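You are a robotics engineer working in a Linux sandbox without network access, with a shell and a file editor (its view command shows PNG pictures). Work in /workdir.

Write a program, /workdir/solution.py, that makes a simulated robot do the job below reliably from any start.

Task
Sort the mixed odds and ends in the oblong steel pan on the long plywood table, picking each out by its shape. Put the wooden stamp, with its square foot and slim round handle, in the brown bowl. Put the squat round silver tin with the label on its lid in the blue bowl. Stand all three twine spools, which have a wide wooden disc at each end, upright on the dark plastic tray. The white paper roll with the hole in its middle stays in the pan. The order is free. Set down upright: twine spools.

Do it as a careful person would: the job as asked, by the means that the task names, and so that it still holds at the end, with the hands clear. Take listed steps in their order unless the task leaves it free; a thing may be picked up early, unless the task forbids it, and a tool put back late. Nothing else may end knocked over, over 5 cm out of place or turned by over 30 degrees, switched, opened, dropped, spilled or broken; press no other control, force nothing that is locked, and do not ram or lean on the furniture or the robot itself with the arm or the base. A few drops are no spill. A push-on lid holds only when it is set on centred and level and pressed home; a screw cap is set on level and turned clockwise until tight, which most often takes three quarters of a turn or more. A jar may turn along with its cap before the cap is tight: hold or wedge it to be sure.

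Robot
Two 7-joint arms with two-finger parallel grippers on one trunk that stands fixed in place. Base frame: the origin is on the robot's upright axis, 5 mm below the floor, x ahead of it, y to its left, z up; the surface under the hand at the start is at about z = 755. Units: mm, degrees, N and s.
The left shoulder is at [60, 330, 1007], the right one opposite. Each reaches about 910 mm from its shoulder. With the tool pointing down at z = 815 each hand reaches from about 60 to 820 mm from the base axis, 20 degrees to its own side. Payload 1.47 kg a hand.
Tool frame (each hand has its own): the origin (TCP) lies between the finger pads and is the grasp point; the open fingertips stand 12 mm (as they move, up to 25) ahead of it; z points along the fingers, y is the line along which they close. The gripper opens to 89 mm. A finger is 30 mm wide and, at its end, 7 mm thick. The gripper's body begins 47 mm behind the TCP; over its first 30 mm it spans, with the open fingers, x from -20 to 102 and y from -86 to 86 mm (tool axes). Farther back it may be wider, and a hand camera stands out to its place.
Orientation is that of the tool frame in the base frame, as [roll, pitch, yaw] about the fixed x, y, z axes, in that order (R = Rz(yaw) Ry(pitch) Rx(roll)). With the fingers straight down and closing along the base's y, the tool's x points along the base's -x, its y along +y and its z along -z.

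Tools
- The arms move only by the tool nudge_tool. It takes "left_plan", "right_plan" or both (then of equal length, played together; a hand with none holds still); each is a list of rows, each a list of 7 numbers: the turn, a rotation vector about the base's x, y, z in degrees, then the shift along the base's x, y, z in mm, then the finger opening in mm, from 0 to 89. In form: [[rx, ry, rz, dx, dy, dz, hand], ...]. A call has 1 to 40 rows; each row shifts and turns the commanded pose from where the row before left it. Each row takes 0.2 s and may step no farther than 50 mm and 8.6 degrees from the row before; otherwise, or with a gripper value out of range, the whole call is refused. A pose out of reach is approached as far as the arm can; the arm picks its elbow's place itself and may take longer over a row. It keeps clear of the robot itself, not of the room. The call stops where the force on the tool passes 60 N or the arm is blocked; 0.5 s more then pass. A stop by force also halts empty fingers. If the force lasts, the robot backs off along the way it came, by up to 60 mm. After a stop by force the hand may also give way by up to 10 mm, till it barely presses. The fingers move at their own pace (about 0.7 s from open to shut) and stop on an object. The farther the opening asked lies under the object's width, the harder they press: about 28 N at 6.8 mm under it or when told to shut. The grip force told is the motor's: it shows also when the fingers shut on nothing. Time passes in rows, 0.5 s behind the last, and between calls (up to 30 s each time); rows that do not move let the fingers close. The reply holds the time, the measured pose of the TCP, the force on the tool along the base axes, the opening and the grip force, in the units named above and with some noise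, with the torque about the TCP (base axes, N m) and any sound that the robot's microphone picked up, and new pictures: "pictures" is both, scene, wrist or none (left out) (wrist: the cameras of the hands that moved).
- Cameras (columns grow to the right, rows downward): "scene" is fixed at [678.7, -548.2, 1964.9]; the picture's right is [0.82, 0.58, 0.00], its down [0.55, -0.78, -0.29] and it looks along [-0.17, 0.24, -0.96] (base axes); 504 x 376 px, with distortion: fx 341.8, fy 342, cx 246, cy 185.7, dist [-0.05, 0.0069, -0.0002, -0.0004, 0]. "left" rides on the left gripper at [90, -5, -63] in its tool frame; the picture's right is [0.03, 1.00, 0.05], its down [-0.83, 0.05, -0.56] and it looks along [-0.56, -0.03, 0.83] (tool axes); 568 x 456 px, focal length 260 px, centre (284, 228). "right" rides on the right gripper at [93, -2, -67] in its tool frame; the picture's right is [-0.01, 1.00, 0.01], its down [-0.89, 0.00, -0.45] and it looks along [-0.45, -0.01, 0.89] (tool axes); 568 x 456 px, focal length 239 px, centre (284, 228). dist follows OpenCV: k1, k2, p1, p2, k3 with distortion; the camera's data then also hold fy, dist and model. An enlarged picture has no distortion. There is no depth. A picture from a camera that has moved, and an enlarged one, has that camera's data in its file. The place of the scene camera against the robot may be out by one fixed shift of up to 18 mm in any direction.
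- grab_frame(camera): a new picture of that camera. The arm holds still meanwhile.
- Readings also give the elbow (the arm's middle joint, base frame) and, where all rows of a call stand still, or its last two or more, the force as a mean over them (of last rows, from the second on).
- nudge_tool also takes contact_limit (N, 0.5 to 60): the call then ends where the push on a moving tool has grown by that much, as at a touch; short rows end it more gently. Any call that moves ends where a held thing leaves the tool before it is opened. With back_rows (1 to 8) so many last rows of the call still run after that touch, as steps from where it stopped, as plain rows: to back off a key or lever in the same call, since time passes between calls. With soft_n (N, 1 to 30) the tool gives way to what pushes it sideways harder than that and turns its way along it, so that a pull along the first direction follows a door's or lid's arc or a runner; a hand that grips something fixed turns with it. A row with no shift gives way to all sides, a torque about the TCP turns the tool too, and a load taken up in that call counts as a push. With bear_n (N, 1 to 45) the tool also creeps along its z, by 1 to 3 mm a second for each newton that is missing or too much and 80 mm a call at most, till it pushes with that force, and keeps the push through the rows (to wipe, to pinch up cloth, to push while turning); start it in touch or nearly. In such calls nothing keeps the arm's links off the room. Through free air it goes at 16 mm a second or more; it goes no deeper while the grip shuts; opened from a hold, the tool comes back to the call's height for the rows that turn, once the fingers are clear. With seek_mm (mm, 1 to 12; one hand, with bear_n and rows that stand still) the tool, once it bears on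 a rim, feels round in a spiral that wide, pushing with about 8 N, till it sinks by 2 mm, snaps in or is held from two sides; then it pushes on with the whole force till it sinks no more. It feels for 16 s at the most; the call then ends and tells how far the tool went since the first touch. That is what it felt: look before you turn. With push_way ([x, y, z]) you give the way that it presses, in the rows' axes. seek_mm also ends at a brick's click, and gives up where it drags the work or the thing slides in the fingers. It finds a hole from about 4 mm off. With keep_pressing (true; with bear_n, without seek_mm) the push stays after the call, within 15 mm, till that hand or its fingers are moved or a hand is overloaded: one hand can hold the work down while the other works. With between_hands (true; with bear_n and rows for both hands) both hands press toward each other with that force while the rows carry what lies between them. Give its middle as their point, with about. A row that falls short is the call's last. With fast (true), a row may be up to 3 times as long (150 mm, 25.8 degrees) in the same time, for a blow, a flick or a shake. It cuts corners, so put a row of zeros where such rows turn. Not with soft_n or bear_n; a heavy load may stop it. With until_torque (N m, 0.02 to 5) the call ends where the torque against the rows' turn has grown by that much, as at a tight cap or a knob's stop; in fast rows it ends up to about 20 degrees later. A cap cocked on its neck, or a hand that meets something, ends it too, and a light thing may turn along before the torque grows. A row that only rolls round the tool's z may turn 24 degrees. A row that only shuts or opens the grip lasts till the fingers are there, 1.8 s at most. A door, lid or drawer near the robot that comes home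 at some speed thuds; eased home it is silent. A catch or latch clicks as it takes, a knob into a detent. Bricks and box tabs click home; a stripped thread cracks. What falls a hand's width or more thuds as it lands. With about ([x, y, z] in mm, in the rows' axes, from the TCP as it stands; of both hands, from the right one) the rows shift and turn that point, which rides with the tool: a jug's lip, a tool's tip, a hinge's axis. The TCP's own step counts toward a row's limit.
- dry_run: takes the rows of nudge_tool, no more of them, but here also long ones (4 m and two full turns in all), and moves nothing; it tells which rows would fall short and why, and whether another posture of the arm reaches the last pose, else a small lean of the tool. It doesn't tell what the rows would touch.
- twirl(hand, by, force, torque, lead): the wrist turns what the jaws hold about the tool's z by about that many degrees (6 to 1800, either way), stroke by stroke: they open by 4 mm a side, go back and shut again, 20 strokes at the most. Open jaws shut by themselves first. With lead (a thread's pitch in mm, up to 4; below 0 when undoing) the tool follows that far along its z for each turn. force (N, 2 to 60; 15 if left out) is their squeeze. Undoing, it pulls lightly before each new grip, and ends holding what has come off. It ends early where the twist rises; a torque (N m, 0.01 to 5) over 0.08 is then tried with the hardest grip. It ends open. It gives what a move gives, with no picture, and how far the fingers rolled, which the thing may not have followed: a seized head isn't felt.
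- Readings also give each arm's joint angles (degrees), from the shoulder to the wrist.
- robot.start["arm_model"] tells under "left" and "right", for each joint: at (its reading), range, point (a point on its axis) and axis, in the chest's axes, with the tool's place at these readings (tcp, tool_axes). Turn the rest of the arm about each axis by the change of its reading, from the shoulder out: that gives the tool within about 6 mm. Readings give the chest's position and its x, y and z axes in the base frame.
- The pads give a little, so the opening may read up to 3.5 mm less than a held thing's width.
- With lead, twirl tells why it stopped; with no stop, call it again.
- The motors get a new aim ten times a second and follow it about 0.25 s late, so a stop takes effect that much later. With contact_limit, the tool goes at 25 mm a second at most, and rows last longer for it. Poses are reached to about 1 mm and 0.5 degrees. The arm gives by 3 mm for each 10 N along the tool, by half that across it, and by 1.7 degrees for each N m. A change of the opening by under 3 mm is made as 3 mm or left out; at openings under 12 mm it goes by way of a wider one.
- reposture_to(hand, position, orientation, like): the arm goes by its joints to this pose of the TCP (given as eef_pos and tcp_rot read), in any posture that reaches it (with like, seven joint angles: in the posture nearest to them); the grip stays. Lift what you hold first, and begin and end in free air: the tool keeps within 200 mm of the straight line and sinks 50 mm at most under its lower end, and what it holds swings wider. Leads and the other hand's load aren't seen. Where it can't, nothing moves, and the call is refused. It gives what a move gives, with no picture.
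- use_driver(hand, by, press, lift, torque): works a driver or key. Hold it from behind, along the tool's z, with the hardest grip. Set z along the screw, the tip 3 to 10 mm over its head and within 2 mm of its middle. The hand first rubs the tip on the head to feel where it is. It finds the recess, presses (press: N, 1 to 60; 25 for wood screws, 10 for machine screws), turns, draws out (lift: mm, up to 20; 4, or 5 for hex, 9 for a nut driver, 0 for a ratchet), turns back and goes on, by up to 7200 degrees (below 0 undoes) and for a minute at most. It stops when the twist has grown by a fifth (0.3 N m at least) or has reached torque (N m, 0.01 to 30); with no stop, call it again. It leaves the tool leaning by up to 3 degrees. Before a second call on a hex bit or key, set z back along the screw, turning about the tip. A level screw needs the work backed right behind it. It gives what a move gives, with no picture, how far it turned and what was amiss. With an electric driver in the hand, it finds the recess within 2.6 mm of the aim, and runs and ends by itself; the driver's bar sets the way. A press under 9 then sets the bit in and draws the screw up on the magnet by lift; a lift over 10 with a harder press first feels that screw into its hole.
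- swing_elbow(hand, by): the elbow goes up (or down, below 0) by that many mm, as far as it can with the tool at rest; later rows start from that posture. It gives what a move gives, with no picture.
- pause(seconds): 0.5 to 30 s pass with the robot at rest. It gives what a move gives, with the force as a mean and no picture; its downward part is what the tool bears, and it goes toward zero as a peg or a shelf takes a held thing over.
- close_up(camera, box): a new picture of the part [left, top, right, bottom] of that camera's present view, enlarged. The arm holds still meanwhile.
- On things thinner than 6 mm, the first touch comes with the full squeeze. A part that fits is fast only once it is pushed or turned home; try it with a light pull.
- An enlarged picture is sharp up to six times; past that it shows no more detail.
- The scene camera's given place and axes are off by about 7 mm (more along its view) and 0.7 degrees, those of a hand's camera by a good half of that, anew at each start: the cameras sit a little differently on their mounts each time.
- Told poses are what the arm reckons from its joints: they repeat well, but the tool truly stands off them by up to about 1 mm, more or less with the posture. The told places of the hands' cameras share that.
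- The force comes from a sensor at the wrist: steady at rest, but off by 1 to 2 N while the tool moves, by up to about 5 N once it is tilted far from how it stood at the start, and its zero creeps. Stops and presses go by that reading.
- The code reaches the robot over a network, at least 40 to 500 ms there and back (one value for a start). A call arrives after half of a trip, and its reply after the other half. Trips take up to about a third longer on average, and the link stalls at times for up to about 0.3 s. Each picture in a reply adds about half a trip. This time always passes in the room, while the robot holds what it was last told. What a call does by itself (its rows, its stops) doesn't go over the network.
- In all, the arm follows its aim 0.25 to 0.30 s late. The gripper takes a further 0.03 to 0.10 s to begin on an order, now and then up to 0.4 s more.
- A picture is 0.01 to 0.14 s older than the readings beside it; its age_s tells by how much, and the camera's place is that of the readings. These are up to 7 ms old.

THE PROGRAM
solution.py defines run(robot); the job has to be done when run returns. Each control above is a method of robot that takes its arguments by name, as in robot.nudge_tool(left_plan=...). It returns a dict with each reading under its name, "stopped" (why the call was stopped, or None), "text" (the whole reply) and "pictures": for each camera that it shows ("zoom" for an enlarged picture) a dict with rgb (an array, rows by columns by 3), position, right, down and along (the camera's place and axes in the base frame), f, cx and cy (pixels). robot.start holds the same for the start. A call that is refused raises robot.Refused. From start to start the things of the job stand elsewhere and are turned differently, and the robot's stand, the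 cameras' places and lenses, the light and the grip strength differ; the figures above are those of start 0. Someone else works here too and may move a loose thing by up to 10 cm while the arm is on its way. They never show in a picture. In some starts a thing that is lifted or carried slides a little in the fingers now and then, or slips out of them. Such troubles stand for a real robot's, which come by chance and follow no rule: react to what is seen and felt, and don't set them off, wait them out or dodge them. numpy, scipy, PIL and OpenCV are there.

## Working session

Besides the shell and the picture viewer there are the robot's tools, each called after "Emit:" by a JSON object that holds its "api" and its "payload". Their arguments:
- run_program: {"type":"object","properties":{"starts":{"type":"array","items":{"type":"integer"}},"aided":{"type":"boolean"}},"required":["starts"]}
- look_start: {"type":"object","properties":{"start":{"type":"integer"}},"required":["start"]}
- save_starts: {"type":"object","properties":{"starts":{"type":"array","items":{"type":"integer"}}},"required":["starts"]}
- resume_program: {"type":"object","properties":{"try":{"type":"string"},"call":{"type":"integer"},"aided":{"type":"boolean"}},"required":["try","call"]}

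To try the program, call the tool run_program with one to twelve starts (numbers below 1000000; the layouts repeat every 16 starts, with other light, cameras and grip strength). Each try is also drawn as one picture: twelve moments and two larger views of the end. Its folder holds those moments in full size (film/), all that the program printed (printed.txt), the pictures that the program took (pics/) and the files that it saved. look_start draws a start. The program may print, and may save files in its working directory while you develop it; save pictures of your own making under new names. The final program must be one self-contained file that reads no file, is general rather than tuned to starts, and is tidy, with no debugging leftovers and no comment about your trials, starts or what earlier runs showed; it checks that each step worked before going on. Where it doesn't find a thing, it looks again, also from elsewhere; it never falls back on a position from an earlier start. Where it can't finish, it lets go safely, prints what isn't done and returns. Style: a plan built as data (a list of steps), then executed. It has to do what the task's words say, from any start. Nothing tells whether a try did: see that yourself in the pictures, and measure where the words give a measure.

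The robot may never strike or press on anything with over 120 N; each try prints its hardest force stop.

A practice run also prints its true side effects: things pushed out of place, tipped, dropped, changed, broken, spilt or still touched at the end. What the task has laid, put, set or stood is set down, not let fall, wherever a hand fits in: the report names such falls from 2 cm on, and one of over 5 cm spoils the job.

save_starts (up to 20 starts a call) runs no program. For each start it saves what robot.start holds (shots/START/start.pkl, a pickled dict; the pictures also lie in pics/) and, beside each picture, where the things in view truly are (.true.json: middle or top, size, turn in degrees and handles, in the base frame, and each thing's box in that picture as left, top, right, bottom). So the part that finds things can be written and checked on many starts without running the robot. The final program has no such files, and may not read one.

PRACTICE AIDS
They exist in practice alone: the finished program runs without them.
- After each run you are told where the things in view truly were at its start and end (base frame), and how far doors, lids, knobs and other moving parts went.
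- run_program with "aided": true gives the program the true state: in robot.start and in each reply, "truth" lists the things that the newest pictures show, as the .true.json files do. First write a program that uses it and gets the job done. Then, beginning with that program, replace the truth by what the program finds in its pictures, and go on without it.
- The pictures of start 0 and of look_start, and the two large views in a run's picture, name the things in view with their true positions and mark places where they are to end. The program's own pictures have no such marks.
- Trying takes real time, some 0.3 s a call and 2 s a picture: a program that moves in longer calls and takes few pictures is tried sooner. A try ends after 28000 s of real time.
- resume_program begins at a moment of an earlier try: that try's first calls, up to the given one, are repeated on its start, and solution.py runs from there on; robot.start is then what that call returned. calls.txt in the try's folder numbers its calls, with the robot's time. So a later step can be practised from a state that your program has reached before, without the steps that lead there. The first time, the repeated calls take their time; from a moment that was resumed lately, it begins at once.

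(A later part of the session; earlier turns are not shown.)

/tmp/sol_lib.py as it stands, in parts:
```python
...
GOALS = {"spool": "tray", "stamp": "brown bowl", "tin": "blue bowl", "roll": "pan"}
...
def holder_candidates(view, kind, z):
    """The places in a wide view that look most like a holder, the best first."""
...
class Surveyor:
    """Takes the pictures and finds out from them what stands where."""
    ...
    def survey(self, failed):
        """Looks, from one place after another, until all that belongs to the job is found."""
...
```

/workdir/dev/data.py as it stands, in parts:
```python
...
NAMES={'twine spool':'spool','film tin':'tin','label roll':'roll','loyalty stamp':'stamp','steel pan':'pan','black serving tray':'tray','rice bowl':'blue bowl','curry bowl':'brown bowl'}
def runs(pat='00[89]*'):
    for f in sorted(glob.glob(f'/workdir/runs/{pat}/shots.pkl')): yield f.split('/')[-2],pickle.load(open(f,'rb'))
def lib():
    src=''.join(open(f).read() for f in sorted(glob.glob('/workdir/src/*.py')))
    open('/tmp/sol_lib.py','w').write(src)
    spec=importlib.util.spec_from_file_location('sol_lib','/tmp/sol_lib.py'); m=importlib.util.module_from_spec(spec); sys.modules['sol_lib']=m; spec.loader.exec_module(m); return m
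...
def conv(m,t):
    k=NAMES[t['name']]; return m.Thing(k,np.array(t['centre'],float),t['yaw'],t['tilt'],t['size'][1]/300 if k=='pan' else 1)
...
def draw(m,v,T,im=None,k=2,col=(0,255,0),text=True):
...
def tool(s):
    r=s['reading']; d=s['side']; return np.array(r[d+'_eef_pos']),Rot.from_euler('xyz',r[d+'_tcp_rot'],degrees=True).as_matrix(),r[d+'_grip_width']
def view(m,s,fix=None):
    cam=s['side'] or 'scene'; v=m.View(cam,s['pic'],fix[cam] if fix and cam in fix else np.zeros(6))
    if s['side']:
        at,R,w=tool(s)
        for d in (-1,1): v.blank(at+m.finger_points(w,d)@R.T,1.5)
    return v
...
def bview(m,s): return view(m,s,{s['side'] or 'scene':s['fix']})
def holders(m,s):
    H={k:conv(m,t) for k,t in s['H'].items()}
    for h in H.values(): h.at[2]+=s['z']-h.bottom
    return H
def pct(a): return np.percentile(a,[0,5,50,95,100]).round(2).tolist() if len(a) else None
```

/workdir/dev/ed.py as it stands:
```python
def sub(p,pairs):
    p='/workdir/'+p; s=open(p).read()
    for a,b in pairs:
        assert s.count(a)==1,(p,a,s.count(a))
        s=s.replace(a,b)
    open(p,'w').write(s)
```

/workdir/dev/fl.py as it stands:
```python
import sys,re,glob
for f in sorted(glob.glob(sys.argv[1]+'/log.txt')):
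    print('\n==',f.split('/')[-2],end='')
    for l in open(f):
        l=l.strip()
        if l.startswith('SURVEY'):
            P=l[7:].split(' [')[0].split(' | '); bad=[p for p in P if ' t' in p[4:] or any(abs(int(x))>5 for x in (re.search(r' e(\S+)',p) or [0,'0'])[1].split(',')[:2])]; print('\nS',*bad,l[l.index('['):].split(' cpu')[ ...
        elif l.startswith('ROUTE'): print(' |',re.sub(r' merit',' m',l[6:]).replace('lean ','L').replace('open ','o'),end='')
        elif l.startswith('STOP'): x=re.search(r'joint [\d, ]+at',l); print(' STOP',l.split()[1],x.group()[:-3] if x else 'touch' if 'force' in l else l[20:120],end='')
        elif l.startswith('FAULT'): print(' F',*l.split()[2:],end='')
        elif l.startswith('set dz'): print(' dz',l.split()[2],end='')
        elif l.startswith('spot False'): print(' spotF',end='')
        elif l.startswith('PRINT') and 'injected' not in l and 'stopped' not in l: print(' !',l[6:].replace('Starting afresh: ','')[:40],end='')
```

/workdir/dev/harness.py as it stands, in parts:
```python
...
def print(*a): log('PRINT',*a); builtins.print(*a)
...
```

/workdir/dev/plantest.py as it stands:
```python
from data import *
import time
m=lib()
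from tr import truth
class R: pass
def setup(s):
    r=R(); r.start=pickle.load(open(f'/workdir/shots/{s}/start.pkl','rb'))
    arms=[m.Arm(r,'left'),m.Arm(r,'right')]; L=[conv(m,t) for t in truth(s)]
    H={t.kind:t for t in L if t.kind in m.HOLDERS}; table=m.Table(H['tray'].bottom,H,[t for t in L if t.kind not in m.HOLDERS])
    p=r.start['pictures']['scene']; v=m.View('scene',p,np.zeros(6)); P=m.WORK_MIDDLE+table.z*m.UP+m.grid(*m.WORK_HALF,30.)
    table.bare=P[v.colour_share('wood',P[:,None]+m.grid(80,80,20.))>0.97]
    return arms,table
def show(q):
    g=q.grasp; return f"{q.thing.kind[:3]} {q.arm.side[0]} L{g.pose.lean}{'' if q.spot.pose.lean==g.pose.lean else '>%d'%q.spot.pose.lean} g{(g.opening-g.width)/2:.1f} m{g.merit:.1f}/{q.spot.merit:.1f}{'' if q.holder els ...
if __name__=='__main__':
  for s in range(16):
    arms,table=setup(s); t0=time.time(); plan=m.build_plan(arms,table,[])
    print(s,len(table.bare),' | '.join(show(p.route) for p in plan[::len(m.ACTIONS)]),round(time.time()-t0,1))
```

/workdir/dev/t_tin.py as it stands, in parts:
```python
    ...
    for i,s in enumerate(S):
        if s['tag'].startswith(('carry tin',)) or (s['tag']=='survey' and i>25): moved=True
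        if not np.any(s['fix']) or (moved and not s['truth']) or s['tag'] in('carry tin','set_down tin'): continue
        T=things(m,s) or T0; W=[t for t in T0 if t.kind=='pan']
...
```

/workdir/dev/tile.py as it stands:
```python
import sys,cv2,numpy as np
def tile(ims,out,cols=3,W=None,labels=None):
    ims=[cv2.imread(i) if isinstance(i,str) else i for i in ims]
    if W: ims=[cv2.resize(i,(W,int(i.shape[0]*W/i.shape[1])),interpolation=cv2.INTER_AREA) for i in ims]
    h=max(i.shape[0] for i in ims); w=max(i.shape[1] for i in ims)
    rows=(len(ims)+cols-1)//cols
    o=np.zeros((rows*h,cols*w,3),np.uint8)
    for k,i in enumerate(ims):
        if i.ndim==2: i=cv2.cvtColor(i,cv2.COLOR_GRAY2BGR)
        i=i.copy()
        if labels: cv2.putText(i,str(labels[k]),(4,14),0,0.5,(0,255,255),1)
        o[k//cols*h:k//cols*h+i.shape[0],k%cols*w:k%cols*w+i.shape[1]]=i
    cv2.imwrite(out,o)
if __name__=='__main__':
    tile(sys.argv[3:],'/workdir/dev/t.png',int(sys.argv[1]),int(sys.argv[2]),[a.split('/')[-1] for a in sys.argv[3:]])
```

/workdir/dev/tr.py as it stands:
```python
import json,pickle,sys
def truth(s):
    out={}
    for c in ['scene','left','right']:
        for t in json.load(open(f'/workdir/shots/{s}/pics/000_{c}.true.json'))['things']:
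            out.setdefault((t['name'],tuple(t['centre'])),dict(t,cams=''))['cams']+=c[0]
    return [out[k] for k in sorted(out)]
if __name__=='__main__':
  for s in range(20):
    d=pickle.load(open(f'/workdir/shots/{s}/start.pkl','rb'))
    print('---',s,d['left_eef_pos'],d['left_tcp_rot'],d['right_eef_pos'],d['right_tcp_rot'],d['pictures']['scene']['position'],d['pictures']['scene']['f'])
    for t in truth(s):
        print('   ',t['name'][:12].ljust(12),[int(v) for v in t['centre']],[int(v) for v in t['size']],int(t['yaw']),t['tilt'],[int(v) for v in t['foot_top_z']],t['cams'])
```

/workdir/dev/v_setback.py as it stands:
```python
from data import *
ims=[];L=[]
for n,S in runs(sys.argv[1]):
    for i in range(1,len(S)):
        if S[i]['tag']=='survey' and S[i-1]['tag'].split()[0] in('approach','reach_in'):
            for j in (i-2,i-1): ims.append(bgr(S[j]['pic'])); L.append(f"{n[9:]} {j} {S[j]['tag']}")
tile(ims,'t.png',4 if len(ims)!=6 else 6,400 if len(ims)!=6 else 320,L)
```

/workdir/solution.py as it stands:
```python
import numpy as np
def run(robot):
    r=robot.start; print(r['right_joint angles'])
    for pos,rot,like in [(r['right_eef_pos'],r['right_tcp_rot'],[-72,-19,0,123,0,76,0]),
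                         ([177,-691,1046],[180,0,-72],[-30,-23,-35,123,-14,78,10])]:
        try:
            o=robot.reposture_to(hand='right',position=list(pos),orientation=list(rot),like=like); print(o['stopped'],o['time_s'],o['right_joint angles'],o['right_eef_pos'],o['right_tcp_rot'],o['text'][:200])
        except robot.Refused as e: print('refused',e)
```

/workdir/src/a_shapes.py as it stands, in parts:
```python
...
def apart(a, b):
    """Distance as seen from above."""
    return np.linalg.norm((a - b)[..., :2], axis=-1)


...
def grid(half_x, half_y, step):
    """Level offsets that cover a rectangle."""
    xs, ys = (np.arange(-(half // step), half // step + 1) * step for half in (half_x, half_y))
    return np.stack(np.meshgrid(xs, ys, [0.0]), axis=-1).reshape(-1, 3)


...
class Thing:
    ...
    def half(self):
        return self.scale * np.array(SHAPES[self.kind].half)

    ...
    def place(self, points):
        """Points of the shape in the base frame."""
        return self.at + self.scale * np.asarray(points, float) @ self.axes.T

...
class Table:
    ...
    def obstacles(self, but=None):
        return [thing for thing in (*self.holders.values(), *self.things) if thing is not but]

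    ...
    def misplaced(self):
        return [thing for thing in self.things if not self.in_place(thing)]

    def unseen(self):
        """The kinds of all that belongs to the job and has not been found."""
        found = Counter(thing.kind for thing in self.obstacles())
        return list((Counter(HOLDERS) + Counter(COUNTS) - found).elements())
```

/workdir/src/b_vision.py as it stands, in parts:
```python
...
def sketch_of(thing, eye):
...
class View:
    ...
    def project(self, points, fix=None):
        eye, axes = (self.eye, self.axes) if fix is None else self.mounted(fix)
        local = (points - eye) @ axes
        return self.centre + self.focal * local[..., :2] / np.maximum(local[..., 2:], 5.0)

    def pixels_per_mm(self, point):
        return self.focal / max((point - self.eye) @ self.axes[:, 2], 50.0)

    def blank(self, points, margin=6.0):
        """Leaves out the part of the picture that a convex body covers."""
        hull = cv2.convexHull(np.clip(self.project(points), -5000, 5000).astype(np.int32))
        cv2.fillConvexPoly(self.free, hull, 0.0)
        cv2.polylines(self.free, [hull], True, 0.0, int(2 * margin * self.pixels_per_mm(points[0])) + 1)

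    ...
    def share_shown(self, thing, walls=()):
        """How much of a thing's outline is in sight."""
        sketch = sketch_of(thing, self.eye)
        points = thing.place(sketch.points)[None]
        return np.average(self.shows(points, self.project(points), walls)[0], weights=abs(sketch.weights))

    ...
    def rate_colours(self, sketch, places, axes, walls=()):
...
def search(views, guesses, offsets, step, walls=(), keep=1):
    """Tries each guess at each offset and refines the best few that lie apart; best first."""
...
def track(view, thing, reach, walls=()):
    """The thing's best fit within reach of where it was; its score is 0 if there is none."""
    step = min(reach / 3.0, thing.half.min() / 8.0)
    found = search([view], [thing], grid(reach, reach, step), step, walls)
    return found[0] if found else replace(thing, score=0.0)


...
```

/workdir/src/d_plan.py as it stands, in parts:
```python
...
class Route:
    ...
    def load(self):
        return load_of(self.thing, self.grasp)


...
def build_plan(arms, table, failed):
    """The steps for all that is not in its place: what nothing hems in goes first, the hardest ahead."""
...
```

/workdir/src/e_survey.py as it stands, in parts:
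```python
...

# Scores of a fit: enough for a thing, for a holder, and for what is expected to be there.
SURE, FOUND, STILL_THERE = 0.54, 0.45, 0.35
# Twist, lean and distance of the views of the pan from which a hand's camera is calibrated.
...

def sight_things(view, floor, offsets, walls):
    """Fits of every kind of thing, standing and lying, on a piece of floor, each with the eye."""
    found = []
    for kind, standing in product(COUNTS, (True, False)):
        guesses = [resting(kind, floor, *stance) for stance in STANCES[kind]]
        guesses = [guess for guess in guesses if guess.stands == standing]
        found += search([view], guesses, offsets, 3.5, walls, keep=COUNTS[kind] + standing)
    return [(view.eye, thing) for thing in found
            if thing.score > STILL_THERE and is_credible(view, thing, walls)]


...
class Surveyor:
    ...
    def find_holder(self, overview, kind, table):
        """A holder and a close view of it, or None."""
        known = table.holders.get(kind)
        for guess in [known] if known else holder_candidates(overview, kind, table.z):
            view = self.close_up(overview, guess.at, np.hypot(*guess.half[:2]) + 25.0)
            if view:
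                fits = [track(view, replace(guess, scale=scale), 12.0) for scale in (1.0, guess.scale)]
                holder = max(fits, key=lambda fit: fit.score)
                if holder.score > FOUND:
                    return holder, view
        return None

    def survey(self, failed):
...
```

```bash
cd /workdir && cat src/*.py dev/harness.py > solution.py && python3 -c "import solution" && cd dev && OMP_NUM_THREADS=1 python3 - <<'EOF'
from plantest import *
arms,table=setup(5); plan=m.build_plan(arms,table,[]); print(' | '.join(show(p.route) for p in plan[::6]), arms[0].wrist_is_awkward)
n,S=next(runs('013_start102')); 
class Fake:
    Refused=RuntimeError
    def __init__(s,i): s.i=i; s.start=arms[0].robot.start
    def close_up(s,**k): s.i+=1; return {'pictures':{'zoom':S[s.i-1]['pic']}}
for a in arms: a.park=lambda *x:None
for i in (0,len(S)-5):
    T=m.Surveyor(Fake(i),arms).survey([]); print([(t.kind,round(float(t.score),2)) for t in T.obstacles()],T.unseen(),len(T.misplaced()))
EOF
```

```text
tin l L8 g4.5 m6.7/-0.4 | spo l L0 g4.5 m7.3/-0.0 | spo l L0 g6.0 m8.0/-0.0 | spo l L0 g9.0 m10.0/-0.6 | sta r L0 g9.0 m10.0/-0.0 False
[('tray', 0.85), ('pan', 0.92), ('blue bowl', 0.94), ('brown bowl', 0.54), ('roll', 0.82), ('spool', 0.77), ('spool', 0.76), ('spool', 0.74), ('stamp', 0.65), ('tin', 0.62)] [] 5Traceback (most recent call last):
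  File "<stdin>", line 10, in <module>
  File "/tmp/sol_lib.py", line 1072, in survey
    for holder, view in filter(None, (self.find_holder(overview, kind, table) for kind in HOLDERS)):
                        ~~~~~~^^^^^^^^^^^^^^^^^^^^^^^^^^^^^^^^^^^^^^^^^^^^^^^^^^^^^^^^^^^^^^^^^^^^^
  File "/tmp/sol_lib.py", line 1072, in <genexpr>
    for holder, view in filter(None, (self.find_holder(overview, kind, table) for kind in HOLDERS)):
                                      ~~~~~~~~~~~~~~~~^^^^^^^^^^^^^^^^^^^^^^^
  File "/tmp/sol_lib.py", line 1059, in find_holder
    view = self.close_up(overview, guess.at, np.hypot(*guess.half[:2]) + 25.0)
  File "/tmp/sol_lib.py", line 1039, in close_up
    return self.look(view.camera, [*np.maximum(middle - half, 0), *np.minimum(middle + half, size)])
           ~~~~~~~~~^^^^^^^^^^^^^^^^^^^^^^^^^^^^^^^^^^^^^^^^^^^^^^^^^^^^^^^^^^^^^^^^^^^^^^^^^^^^^^^^
  File "/tmp/sol_lib.py", line 1025, in look
    picture = self.robot.close_up(camera=camera, box=[float(edge) for edge in box])["pictures"]["zoom"]
              ~~~~~~~~~~~~~~~~~~~^^^^^^^^^^^^^^^^^^^^^^^^^^^^^^^^^^^^^^^^^^^^^^^^^^
  File "<stdin>", line 7, in close_up
IndexError: list index out of range
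```

Emit:
{"api": "run_program", "payload": {"starts": [112,113,114,115,117,120,122,124]}}

```text
start 112: the program ran to its end; ended at 357 s after 155 calls; force stops 0; side effects: none; picture: runs/017_start112/film.png
truly, at the start (base frame, mm): loyalty stamp middle [525.0, -220.0, 788.0], turned 152.0 degrees; curry bowl middle [836.0, 83.0, 783.0], turned -166.0 degrees; film tin middle [641.0, -218.0, 777.0], turned -62.0 degrees; rice bowl middle [271.0, -674.0, 783.0], turned -106.0 degrees; twine spool middle [600.0, -171.0, 781.0], turned 78.0 degrees; black serving tray middle [801.0, -459.0, 763.0], turned -59.0 degrees; twine spool middle [511.0, -342.0, 781.0], turned -28.0 degrees; twine spool middle [467.0, -305.0, 781.0], turned 7.0 degrees; label roll middle [573.0, -293.0, 779.0], turned -47.0 degrees; steel pan middle [549.0, -267.0, 789.0], turned -47.0 degrees
truly, at the end (base frame, mm): loyalty stamp middle [838.0, 80.0, 789.0], turned -178.0 degrees; curry bowl middle [836.0, 83.0, 783.0], turned -166.0 degrees; film tin middle [268.0, -673.0, 777.0], turned -134.0 degrees; rice bowl middle [271.0, -674.0, 783.0], turned -106.0 degrees; twine spool middle [729.0, -418.0, 781.0], turned -19.0 degrees; black serving tray middle [801.0, -459.0, 763.0], turned -59.0 degrees; twine spool middle [652.0, -464.0, 781.0], turned -39.0 degrees; twine spool middle [697.0, -542.0, 781.0], turned -18.0 degrees
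Starting afresh: the tin slipped out of the fingers
Done: all things are seen in their places.

start 113: the program ran to its end; ended at 364 s after 153 calls; force stops 0; side effects: none; picture: runs/017_start113/film.png
truly, at the start (base frame, mm): loyalty stamp middle [493.0, -68.0, 783.0], turned 36.0 degrees; curry bowl middle [429.0, -339.0, 778.0], turned 48.0 degrees; film tin middle [574.0, 33.0, 771.0], turned 147.0 degrees; rice bowl middle [586.0, 264.0, 778.0], turned -123.0 degrees; twine spool middle [499.0, 44.0, 776.0], turned -75.0 degrees; black serving tray middle [840.0, -115.0, 758.0], turned 16.0 degrees; twine spool middle [538.0, -147.0, 776.0], turned 92.0 degrees; twine spool middle [474.0, -131.0, 776.0], turned -91.0 degrees; steel pan middle [523.0, -60.0, 783.0], turned -11.0 degrees; label roll middle [558.0, -67.0, 774.0], turned -11.0 degrees
truly, at the end (base frame, mm): loyalty stamp middle [432.0, -333.0, 784.0], turned -16.0 degrees; curry bowl middle [429.0, -339.0, 778.0], turned 48.0 degrees; film tin middle [585.0, 262.0, 772.0], turned -169.0 degrees; rice bowl middle [586.0, 263.0, 778.0], turned -123.0 degrees; twine spool middle [795.0, -210.0, 776.0], turned -68.0 degrees; black serving tray middle [840.0, -115.0, 758.0], turned 16.0 degrees; twine spool middle [768.0, -124.0, 776.0], turned 89.0 degrees; twine spool middle [744.0, -37.0, 776.0], turned -85.0 degrees
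Starting afresh: the spool is not where it was expected
Done: all things are seen in their places.

start 114: the program ran to its end; ended at 379 s after 155 calls; force stops 0; side effects: none; picture: runs/017_start114/film.png
truly, at the start (base frame, mm): loyalty stamp middle [464.0, -259.0, 775.0], turned 174.0 degrees; curry bowl middle [716.0, 37.0, 771.0], turned -133.0 degrees; film tin middle [606.0, -255.0, 764.0], turned 98.0 degrees; rice bowl middle [361.0, -686.0, 771.0], turned -171.0 degrees; twine spool middle [537.0, -233.0, 768.0], turned 147.0 degrees; black serving tray middle [748.0, -560.0, 750.0], turned -25.0 degrees; twine spool middle [456.0, -399.0, 768.0], turned 20.0 degrees; twine spool middle [410.0, -341.0, 768.0], turned -155.0 degrees; label roll middle [519.0, -335.0, 766.0], turned -51.0 degrees; steel pan middle [496.0, -308.0, 775.0], turned -51.0 degrees
truly, at the end (base frame, mm): loyalty stamp middle [721.0, 40.0, 776.0], turned -155.0 degrees; curry bowl middle [716.0, 37.0, 771.0], turned -133.0 degrees; film tin middle [358.0, -689.0, 765.0], turned 72.0 degrees; rice bowl middle [359.0, -688.0, 771.0], turned -171.0 degrees; twine spool middle [687.0, -531.0, 768.0], turned 135.0 degrees; black serving tray middle [748.0, -560.0, 750.0], turned -25.0 degrees; twine spool middle [649.0, -613.0, 768.0], turned 30.0 degrees; twine spool middle [726.0, -450.0, 768.0], turned -165.0 degrees
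Starting afresh: the tin is not where it was expected
Done: all things are seen in their places.

start 115: the program ran to its end; ended at 337 s after 147 calls; force stops 0; side effects: none; picture: runs/017_start115/film.png
truly, at the start (base frame, mm): loyalty stamp middle [510.0, 58.0, 777.0], turned 7.0 degrees; curry bowl middle [721.0, 355.0, 772.0], turned -163.0 degrees; film tin middle [601.0, 148.0, 765.0], turned -67.0 degrees; rice bowl middle [696.0, -293.0, 772.0], turned 167.0 degrees; twine spool middle [544.0, 159.0, 770.0], turned 73.0 degrees; black serving tray middle [841.0, 52.0, 752.0], turned -21.0 degrees; twine spool middle [550.0, -52.0, 770.0], turned -180.0 degrees; twine spool middle [492.0, -6.0, 770.0], turned 110.0 degrees; label roll middle [578.0, 49.0, 768.0], turned -18.0 degrees; steel pan middle [545.0, 59.0, 774.0], turned -18.0 degrees
truly, at the end (base frame, mm): loyalty stamp middle [725.0, 355.0, 778.0], turned 40.0 degrees; curry bowl middle [722.0, 356.0, 772.0], turned -163.0 degrees; film tin middle [696.0, -297.0, 766.0], turned -105.0 degrees; rice bowl middle [696.0, -295.0, 772.0], turned 168.0 degrees; twine spool middle [793.0, 145.0, 770.0], turned 41.0 degrees; black serving tray middle [841.0, 52.0, 752.0], turned -21.0 degrees; twine spool middle [732.0, -45.0, 770.0], turned -85.0 degrees; twine spool middle [770.0, 57.0, 770.0], turned 123.0 degrees
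Done: all things are seen in their places.

start 117: the program ran to its end; ended at 296 s after 139 calls; force stops 0; side effects: none; picture: runs/017_start117/film.png
truly, at the start (base frame, mm): loyalty stamp middle [441.0, 52.0, 786.0], turned 108.0 degrees; curry bowl middle [587.0, -331.0, 781.0], turned 55.0 degrees; film tin middle [511.0, 167.0, 774.0], turned 48.0 degrees; rice bowl middle [498.0, 536.0, 781.0], turned 53.0 degrees; twine spool middle [438.0, 162.0, 779.0], turned -86.0 degrees; black serving tray middle [780.0, 178.0, 761.0], turned -168.0 degrees; twine spool middle [523.0, -21.0, 779.0], turned -48.0 degrees; twine spool middle [453.0, -38.0, 779.0], turned -97.0 degrees; steel pan middle [483.0, 62.0, 785.0], turned 5.0 degrees; label roll middle [518.0, 65.0, 777.0], turned 5.0 degrees
truly, at the end (base frame, mm): loyalty stamp middle [588.0, -330.0, 787.0], turned 78.0 degrees; curry bowl middle [588.0, -331.0, 781.0], turned 55.0 degrees; film tin middle [494.0, 532.0, 775.0], turned 18.0 degrees; rice bowl middle [496.0, 534.0, 781.0], turned 53.0 degrees; twine spool middle [683.0, 293.0, 779.0], turned -48.0 degrees; black serving tray middle [780.0, 178.0, 761.0], turned -168.0 degrees; twine spool middle [713.0, 115.0, 779.0], turned -36.0 degrees; twine spool middle [703.0, 204.0, 779.0], turned -150.0 degrees
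Done: all things are seen in their places.

start 120: the program ran to its end; ended at 566 s after 219 calls; force stops 0; side effects: none; picture: runs/017_start120/film.png
truly, at the start (base frame, mm): loyalty stamp middle [425.0, 25.0, 777.0], turned 166.0 degrees; curry bowl middle [491.0, -365.0, 772.0], turned 140.0 degrees; film tin middle [503.0, 73.0, 765.0], turned 165.0 degrees; rice bowl middle [487.0, 436.0, 772.0], turned -172.0 degrees; twine spool middle [419.0, 103.0, 770.0], turned -106.0 degrees; black serving tray middle [827.0, -43.0, 752.0], turned -161.0 degrees; twine spool middle [506.0, -87.0, 770.0], turned -51.0 degrees; twine spool middle [427.0, -95.0, 770.0], turned 18.0 degrees; steel pan middle [462.0, 4.0, 774.0], turned 1.0 degrees; label roll middle [497.0, 4.0, 768.0], turned 1.0 degrees
truly, at the end (base frame, mm): loyalty stamp middle [492.0, -361.0, 778.0], turned 130.0 degrees; curry bowl middle [492.0, -365.0, 772.0], turned 140.0 degrees; film tin middle [488.0, 437.0, 766.0], turned 151.0 degrees; rice bowl middle [487.0, 436.0, 772.0], turned -172.0 degrees; twine spool middle [719.0, 59.0, 770.0], turned -87.0 degrees; black serving tray middle [827.0, -43.0, 752.0], turned -161.0 degrees; twine spool middle [778.0, -110.0, 770.0], turned -23.0 degrees; twine spool middle [748.0, -25.0, 770.0], turned 120.0 degrees
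Starting afresh: the stamp is not where it was expected
Done: all things are seen in their places.

start 122: the program ran to its end; ended at 318 s after 149 calls; force stops 0; side effects: none; picture: runs/017_start122/film.png
truly, at the start (base frame, mm): loyalty stamp middle [497.0, 154.0, 786.0], turned -103.0 degrees; curry bowl middle [500.0, -235.0, 781.0], turned -126.0 degrees; film tin middle [540.0, 292.0, 774.0], turned 19.0 degrees; rice bowl middle [695.0, 544.0, 781.0], turned -147.0 degrees; twine spool middle [479.0, 275.0, 779.0], turned -77.0 degrees; black serving tray middle [825.0, 207.0, 761.0], turned -18.0 degrees; twine spool middle [569.0, 90.0, 779.0], turned -62.0 degrees; twine spool middle [484.0, 82.0, 779.0], turned -56.0 degrees; label roll middle [553.0, 179.0, 777.0], turned 1.0 degrees; steel pan middle [518.0, 179.0, 787.0], turned 1.0 degrees
truly, at the end (base frame, mm): loyalty stamp middle [502.0, -237.0, 787.0], turned -140.0 degrees; curry bowl middle [500.0, -235.0, 781.0], turned -126.0 degrees; film tin middle [698.0, 549.0, 775.0], turned -26.0 degrees; rice bowl middle [695.0, 546.0, 781.0], turned -146.0 degrees; twine spool middle [725.0, 115.0, 779.0], turned -89.0 degrees; black serving tray middle [825.0, 207.0, 761.0], turned -18.0 degrees; twine spool middle [753.0, 200.0, 779.0], turned -55.0 degrees; twine spool middle [781.0, 287.0, 779.0], turned -9.0 degrees
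Starting afresh: the spool is not where it was expected
Done: all things are seen in their places.

start 124: the program ran to its end; ended at 360 s after 152 calls; force stops 0; side effects: none; picture: runs/017_start124/film.png
truly, at the start (base frame, mm): loyalty stamp middle [503.0, 51.0, 776.0], turned -163.0 degrees; curry bowl middle [440.0, 490.0, 771.0], turned -70.0 degrees; film tin middle [555.0, 151.0, 764.0], turned -120.0 degrees; rice bowl middle [480.0, -218.0, 771.0], turned -118.0 degrees; twine spool middle [497.0, 159.0, 769.0], turned -96.0 degrees; black serving tray middle [815.0, 96.0, 751.0], turned -162.0 degrees; twine spool middle [587.0, -21.0, 769.0], turned -23.0 degrees; twine spool middle [527.0, -22.0, 769.0], turned -96.0 degrees; steel pan middle [536.0, 69.0, 776.0], turned 7.0 degrees; label roll middle [571.0, 74.0, 767.0], turned 7.0 degrees
truly, at the end (base frame, mm): loyalty stamp middle [440.0, 492.0, 777.0], turned -97.0 degrees; curry bowl middle [441.0, 490.0, 771.0], turned -70.0 degrees; film tin middle [480.0, -219.0, 765.0], turned -148.0 degrees; rice bowl middle [480.0, -218.0, 771.0], turned -119.0 degrees; twine spool middle [796.0, 226.0, 769.0], turned -91.0 degrees; black serving tray middle [815.0, 96.0, 751.0], turned -162.0 degrees; twine spool middle [711.0, 198.0, 769.0], turned -41.0 degrees; twine spool middle [738.0, 113.0, 769.0], turned -78.0 degrees
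Starting afresh: the spool is not where it was expected
Done: all things are seen in their places.
```

```bash
cd /workdir && python3 dev/fl.py 'runs/017*' | sed -E 's/ tw -?[0-9]+ o[0-9]+//g; s/ (blue|brown) bowl| tray//g'; echo; grep SURVEY runs/017_start120/log.txt; cd dev; python3 v_setback.py '017*'; python3 - <<'EOF'
from data import *
n,S=next(runs('013_start102')); print([(s['tag'][:6],round(s['pic']['f'])) for s in S[-10:]])
EOF
```

```text
== 017_start112
S  #5
S  #19 | stamp left L32 32 m 8.4 dz 0.8 | spool right L0 0 m 10.0 dz -0.2 | spool right L0 0 m 10.0 dz -0.0 | spool right L0 0 m 9.0 dz -0.3 | tin right L0 0 m 9.9 STOP take d in row 5 (right hand): the held thing left the tool; the commanded pose is now the measured one [] ! the tin slipped out of the fingers
S  #51 | tin right L0 0 m 10.0 dz 1.8
S  #62 ! Done: all things are seen in their place
== 017_start113
S  #5
S  #19 | spool right L16 16 m 8.1 ! the spool is not where it was expected
S  #27 | spool right L16 16 m 9.2 dz 2.8 | tin left L0 0 m 8.5 dz 0.8 | stamp right L0 0 m 9.6 dz 0.7 | spool right L16 16 m 9.1 dz 0.1 | spool right L16 16 m 9.2 dz 3.6
S  #64 ! Done: all things are seen in their place
== 017_start114
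S  #5
S  #19 | tin right L0 0 m 8.8 ! the tin is not where it was expected
S  #26 | stamp left L8 8 m 9.1 dz 0.5 | tin right L0 0 m 9.3 dz 0.4 | spool right L0 0 m 10.0 dz -0.7 | spool right L0 0 m 10.0 dz -0.1 | spool right L0 0 m 10.0 dz 0.1
S  #65 ! Done: all things are seen in their place
== 017_start115
S  #5
S  #19 | spool right L8 8 m 3.2 dz -0.2 | stamp left L0 0 m 10.0 dz 0.4 | spool left L16 16 m 9.2 dz 4.2 | spool left L16 16 m 5.7 dz 5.0 | tin right L8 8 m 8.1 dz 1.6
S  #58 ! Done: all things are seen in their place
== 017_start117
S  #5
S  #19 | tin left L8 8 m 6.7 dz 0.8 | spool left L0 0 m 7.2 dz -0.3 | spool left L0 0 m 8.0 dz -0.4 | spool left L0 0 m 10.0 dz -0.7 | stamp right L0 0 m 10.0 dz 0.5
S  #58 ! Done: all things are seen in their place
== 017_start120
S  #5
S  #19 | spool left L8 8 m 2.5 dz 0.6 | spool left L16 16 m 4.6 dz 9.2 | spool right L16 16 m 7.0 dz 0.3 | tin left L0 0 m 7.1 dz 0.6 | stamp right L0 0 m 10.0 ! the stamp is not where it was expected
S  #53 | stamp right L0 0 m 10.0 dz 0.9
S  #68 | stamp right L0 0 m 10.0 None dz -5.2
S  #83 | stamp right L0 0 m 10.0 dz 0.7
S  #97 ! Done: all things are seen in their place
== 017_start122
S  #5
S  #19 | spool left L8 8 m 9.6 dz -0.7 | spool left L8 8 m 9.6 dz -0.6 | spool left L8 8 m 9.6 ! the spool is not where it was expected
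S  #38 | spool left L8 8 m 9.6 dz -0.1 | tin left L0 0 m 9.7 dz 0.5 | stamp right L0 0 m 10.0 dz -0.2
S  #61 ! Done: all things are seen in their place
== 017_start124
S  #5
S  #19 | spool left L0 0 m 9.3 dz -0.0 | spool left L8 8 m 9.6 dz -0.1 | spool left L16 16 m 9.0 ! the spool is not where it was expected
S  #38 | tin right L0 0 m 9.7 dz 2.1 | stamp left L0 0 m 10.0 dz 0.7 | spool left L16 16 m 9.2 dz -0.4
S  #61 ! Done: all things are seen in their place
SURVEY tray 0.94 | pan 0.90 | blue  0.91 | brown 0.81 | roll 0.83 | spool 0.80 | spool 0.77 | stamp 0.71 | spool 0.70 | tin 0.67 [] cpu 12 pics 5
SURVEY tray 0.93 | pan 0.89 | blue  0.92 | brown 0.80 | roll 0.83 | spool 0.80 | spool 0.77 | stamp 0.71 | spool 0.69 | tin 0.66 [] cpu 11 pics 19
SURVEY tray 0.94 | pan 0.90 | blue  0.92 | brown 0.80 | spool 0.88 | roll 0.84 | spool 0.81 | spool 0.74 | stamp 0.69 | tin 0.68 [] cpu 18 pics 53
SURVEY tray 0.94 | pan 0.90 | blue  0.92 | brown 0.49 | spool 0.88 | roll 0.84 | spool 0.81 | spool 0.74 | stamp 0.68 | tin 0.68 [] cpu 19 pics 68
SURVEY tray 0.93 | pan 0.90 | blue  0.92 | brown 0.81 | spool 0.88 | roll 0.84 | spool 0.82 | spool 0.73 | tin 0.68 | stamp 0.61 [] cpu 20 pics 83
SURVEY tray 0.93 | pan 0.90 | blue  0.92 | brown 0.80 | spool 0.88 | roll 0.84 | spool 0.81 | spool 0.74 | stamp 0.71 | tin 0.68 [] cpu 18 pics 97
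[('let_go', 263), ('survey', 328), ('survey', 813), ('survey', 1065), ('survey', 2152), ('survey', 1701), ('survey', 2143), ('survey', 2134), ('survey', 1719), ('survey', 2258)]
```

View /workdir/dev/t.png

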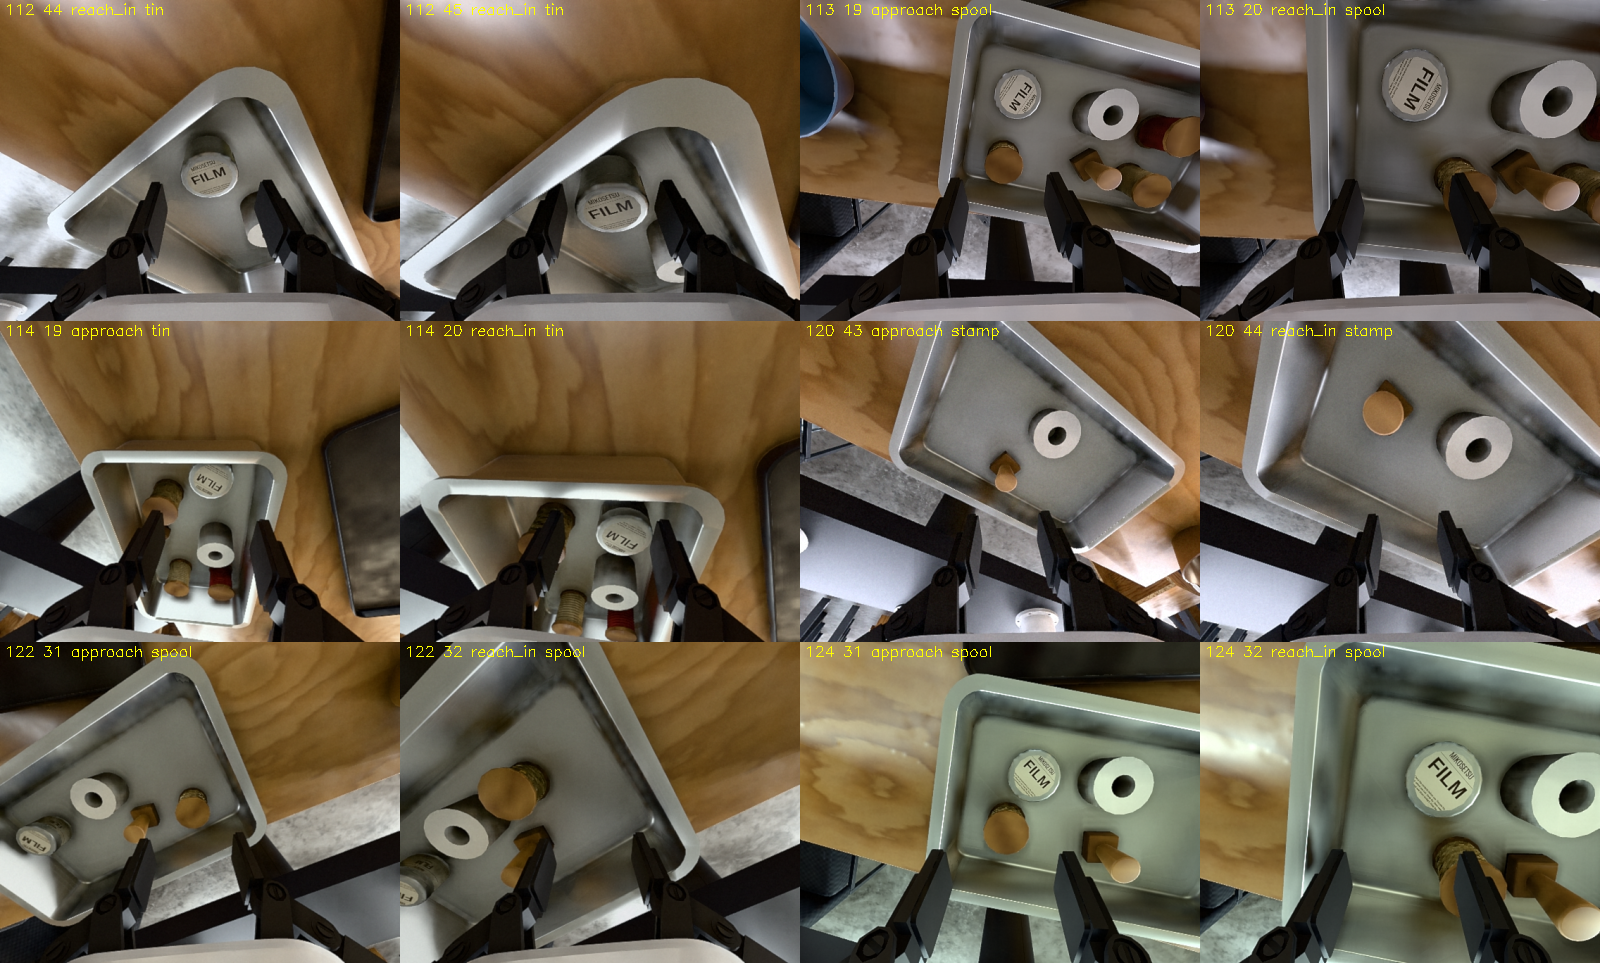

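```bash
cd /workdir/dev && python3 - <<'EOF'
from data import *
from dataclasses import replace
m=lib(); ims=[]; L=[]
for pat,i in (('017_start120',59),('013_start102',0)):
    n,S=next(runs(pat)); i=min((j for j in range(len(S)) if S[j]['side'] is None and S[j]['pic']['f']<420),key=lambda j:abs(j-i))
    v=bview(m,S[i]); F=m.holder_candidates(v,'brown bowl',S[i]['z']); print([(f.at.round(),round(f.score,2),round(f.scale,2)) for f in F]); ims.append(draw(m,v,F,k=1)); 
    c=bview(m,S[i+4]); fits=[m.track(c,replace(F[0],scale=s),12) for s in (1,F[0].scale)]; print([(f.at.round(),round(f.score,2),round(f.scale,2),c.rate_colours(m.sketch_of(f,c.eye),f.at[None],f.axes)) for f in fits]); ims.append(draw(m,c,fits[:1],k=1))
tile(ims,'t.png',4,470)
EOF
```

```text
[(array([746., 868., 771.]), np.float64(0.57), np.float64(0.99)), (array([ 489., -361.,  771.]), np.float64(0.53), np.float64(1.0)), (array([645., 912., 771.]), np.float64(0.42), np.float64(0.98)), (array([445., 289., 771.]), np.float64(0.38), np.float64(1.0))]
[(array([749., 870., 771.]), np.float64(0.49), np.float64(1.02), array([1.])), (array([749., 870., 771.]), np.float64(0.49), np.float64(1.03), array([1.]))]
[(array([720., -12., 784.]), np.float64(0.55), np.float64(1.01)), (array([317., -47., 784.]), np.float64(0.45), np.float64(0.88)), (array([1004.,  -50.,  784.]), np.float64(0.4), np.float64(0.97)), (array([ 646., -125.,  784.]), np.float64(0.34), np.float64(1.0))]
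[(array([731.,  -9., 784.]), np.float64(0.54), np.float64(0.97), array([1.])), (array([731.,  -9., 784.]), np.float64(0.54), np.float64(0.97), array([1.]))]
```

View /workdir/dev/t.png

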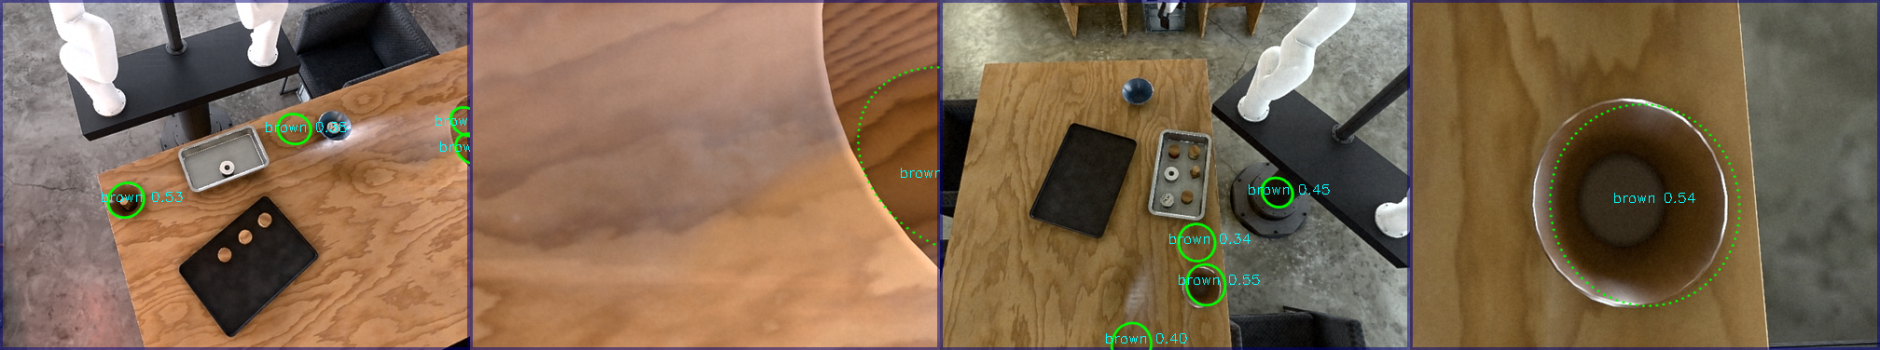

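```bash
cd /workdir/dev && python3 - <<'EOF'
from ed import sub
sub('src/e_survey.py',[
('''# Scores of a fit: enough for a thing, for a holder, and for what is expected to be there.
SURE, FOUND, STILL_THERE = 0.54, 0.45, 0.35''','''# Scores of a fit: beyond doubt; enough anywhere; enough near where it was; enough where it was.
PLAIN, SURE, FOUND, STILL_THERE = 0.65, 0.54, 0.45, 0.35'''),
('''def sight_things(''','''def fit_holder(view, guess):
    """A holder's best fit to a close view; it scores less if much of it is out of sight."""
    fits = [track(view, replace(guess, scale=scale), 12.0) for scale in (1.0, guess.scale)]
    # A thin rim shows only in fine steps.
    fits += search([view], [replace(guess, scale=scale) for scale in (0.97, 1.0, 1.03)], grid(15, 15, 1.0), 1.5)
    best = max(fits, key=lambda fit: fit.score)
    return replace(best, score=best.score * min(1.0, view.share_shown(best) / 0.8))


def sight_things('''),
('''        known = table.holders.get(kind)
''','''        known, best, best_score = table.holders.get(kind), None, SURE
'''),
('''            if view:
                fits = [track(view, replace(guess, scale=scale), 12.0) for scale in (1.0, guess.scale)]
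                holder = max(fits, key=lambda fit: fit.score)
                if holder.score > FOUND:
                    return holder, view
        return None
''','''            holder = view and fit_holder(view, guess)
            if holder and holder.score > best_score:
                best, best_score = (holder, view), holder.score
            if best_score > PLAIN:
                break
        return best
''')])
EOF
cat > b_fit.py <<'EOF'
from data import *
import collections
from tr import truth
from dataclasses import replace
from multiprocessing import Pool
m=lib(); cv2.setNumThreads(1)
def job(f):
    S=pickle.load(open(f,'rb')); st=int(f.split('start')[1].split('/')[0]); H={NAMES[t['name']]:conv(m,t) for t in truth(st%16)}; out=[]
    W=[i for i,s in enumerate(S) if s['side'] is None and s['pic']['f']<420][:4]
    for i in W:
        v=bview(m,S[i]); Z=[bview(m,s) for s in S[i+1:i+9] if s['side'] is None and s['pic']['f']>420]
        for k in m.HOLDERS:
            for rank,g in enumerate(m.holder_candidates(v,k,S[i]['z'])):
                true=m.apart(g.at,H[k].at)<35
                if true and not any(o[:3]==(st,i,k) and o[3]=='rank' for o in out): out.append((st,i,k,'rank',rank,0))
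                elif true: continue
                for c in Z:
                    size=np.array(c.free.shape[::-1]); r=size.max()/2/c.pixels_per_mm(g.at)/(np.hypot(*g.half[:2])+25)
                    if np.linalg.norm(c.project(g.at)-size/2)<(0.2 if true else 0.5)*size.max() and 0.6<r<1.5:
                        h=m.fit_holder(c,g); out.append((st,i,k,'true' if true else 'false',h.score,m.apart(h.at,H[k].at) if np.any(S[i]['fix']) else 0)); break
            if not any(o[:4]==(st,i,k,'rank') for o in out): out.append((st,i,k,'rank',9,0))
    return out
if __name__=='__main__':
    with Pool(2) as P: R=sum(P.map(job,sorted(glob.glob('/workdir/runs/01[137]*/shots.pkl')),1),[])
    D=collections.defaultdict(list)
    for r in R: D[r[2:4]].append(r[4:])
    for k in sorted(D): a=np.array(D[k]); print(*k,len(a),dict(collections.Counter(a[:,0].tolist())) if k[1]=='rank' else pct(a[:,0]),pct(a[:,1]) if k[1]=='true' else '')
    print([(r[:3],round(r[4],2),round(r[5])) for r in R if r[3]=='true' and (r[4]<0.65 or r[5]>6)])
EOF
time OMP_NUM_THREADS=1 timeout 570 python3 b_fit.py
```

```text
blue bowl false 7 [0.11, 0.13, 0.23, 0.69, 0.88] 
blue bowl rank 89 {0: 88, 9: 1} 
blue bowl true 88 [0.87, 0.88, 0.92, 0.96, 0.97] [0.0, 0.0, 1.36, 5.83, 7.68]
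brown bowl false 63 [0.0, 0.0, 0.28, 0.41, 0.74] 
brown bowl rank 89 {0: 86, 9: 1, 1: 2} 
brown bowl true 86 [0.7, 0.71, 0.78, 0.83, 0.86] [0.0, 0.0, 2.22, 4.11, 5.59]
pan false 8 [0.08, 0.11, 0.37, 0.89, 0.89] 
pan rank 89 {0: 88, 9: 1} 
pan true 88 [0.77, 0.81, 0.89, 0.93, 0.93] [0.0, 0.0, 0.51, 1.61, 2.12]
tray false 7 [0.27, 0.28, 0.38, 0.89, 0.89] 
tray rank 89 {0: 88, 9: 1} 
tray true 88 [0.85, 0.88, 0.93, 0.94, 0.94] [0.0, 0.0, 1.33, 3.54, 4.26]
[((111, 36, 'blue bowl'), np.float64(0.92), 8), ((111, 48, 'blue bowl'), np.float64(0.92), 8), ((114, 56, 'blue bowl'), np.float64(0.95), 6), ((117, 49, 'blue bowl'), np.float64(0.92), 7)]
real	3m42.039s
user	6m27.922s
sys	0m28.343s
```

```bash
cd /workdir/dev && python3 - <<'EOF'
from data import *
from tr import truth
from dataclasses import replace
import collections
m=lib(); D=collections.defaultdict(list); U=[]; rng=np.random.default_rng(1)
for n,S in runs('01[137]*'):
    st=int(n.split('start')[1]); H={NAMES[t['name']]:conv(m,t) for t in truth(st%16)}; done=set()
    f=[s['fix'] for s in S if s['side'] is None][-1]; v=bview(m,S[0]); p=H['pan'].at; U.append(round(np.linalg.norm(v.project(p)-v.project(p,f))/v.pixels_per_mm(p)))
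    for s in S:
        if s['tag'] in('carry tin','carry stamp','set_down tin','set_down stamp') and s['tag'] not in done:
            done.add(s['tag']); k=s['tag'].split()[1]; v=bview(m,s); h=H[m.GOALS[k]]; h.at[2]=s['z']+28.5; at,R,w=tool(s)
            t=m.Thing(k,at-[0,0,25]); v.blank(t.place(m.sketch_of(t,v.eye).points),2)
            g=m.track(v,replace(h,at=h.at+[*rng.uniform(-4,4,2),0]),6); D[s['tag']].append((g.score,m.apart(g.at,h.at)))
for k,a in D.items(): a=np.array(a); print(k,len(a),pct(a[:,0]),pct(a[:,1]))
print(sorted(U))
EOF
```

```text
carry stamp 23 [0.67, 0.71, 0.77, 0.82, 0.83] [0.17, 0.35, 0.79, 1.78, 3.02]
set_down stamp 23 [0.67, 0.67, 0.75, 0.8, 0.85] [0.32, 0.33, 1.67, 2.76, 3.05]
carry tin 24 [0.83, 0.85, 0.92, 0.96, 0.96] [0.07, 0.15, 0.85, 1.96, 2.09]
set_down tin 24 [0.82, 0.83, 0.91, 0.95, 0.95] [0.32, 0.44, 1.27, 2.12, 3.39]
[1, 4, 5, 5, 7, 7, 7, 9, 17, 17, 18, 19, 19, 19, 19, 19, 23, 25, 25, 25, 25, 26, 28, 39]
```

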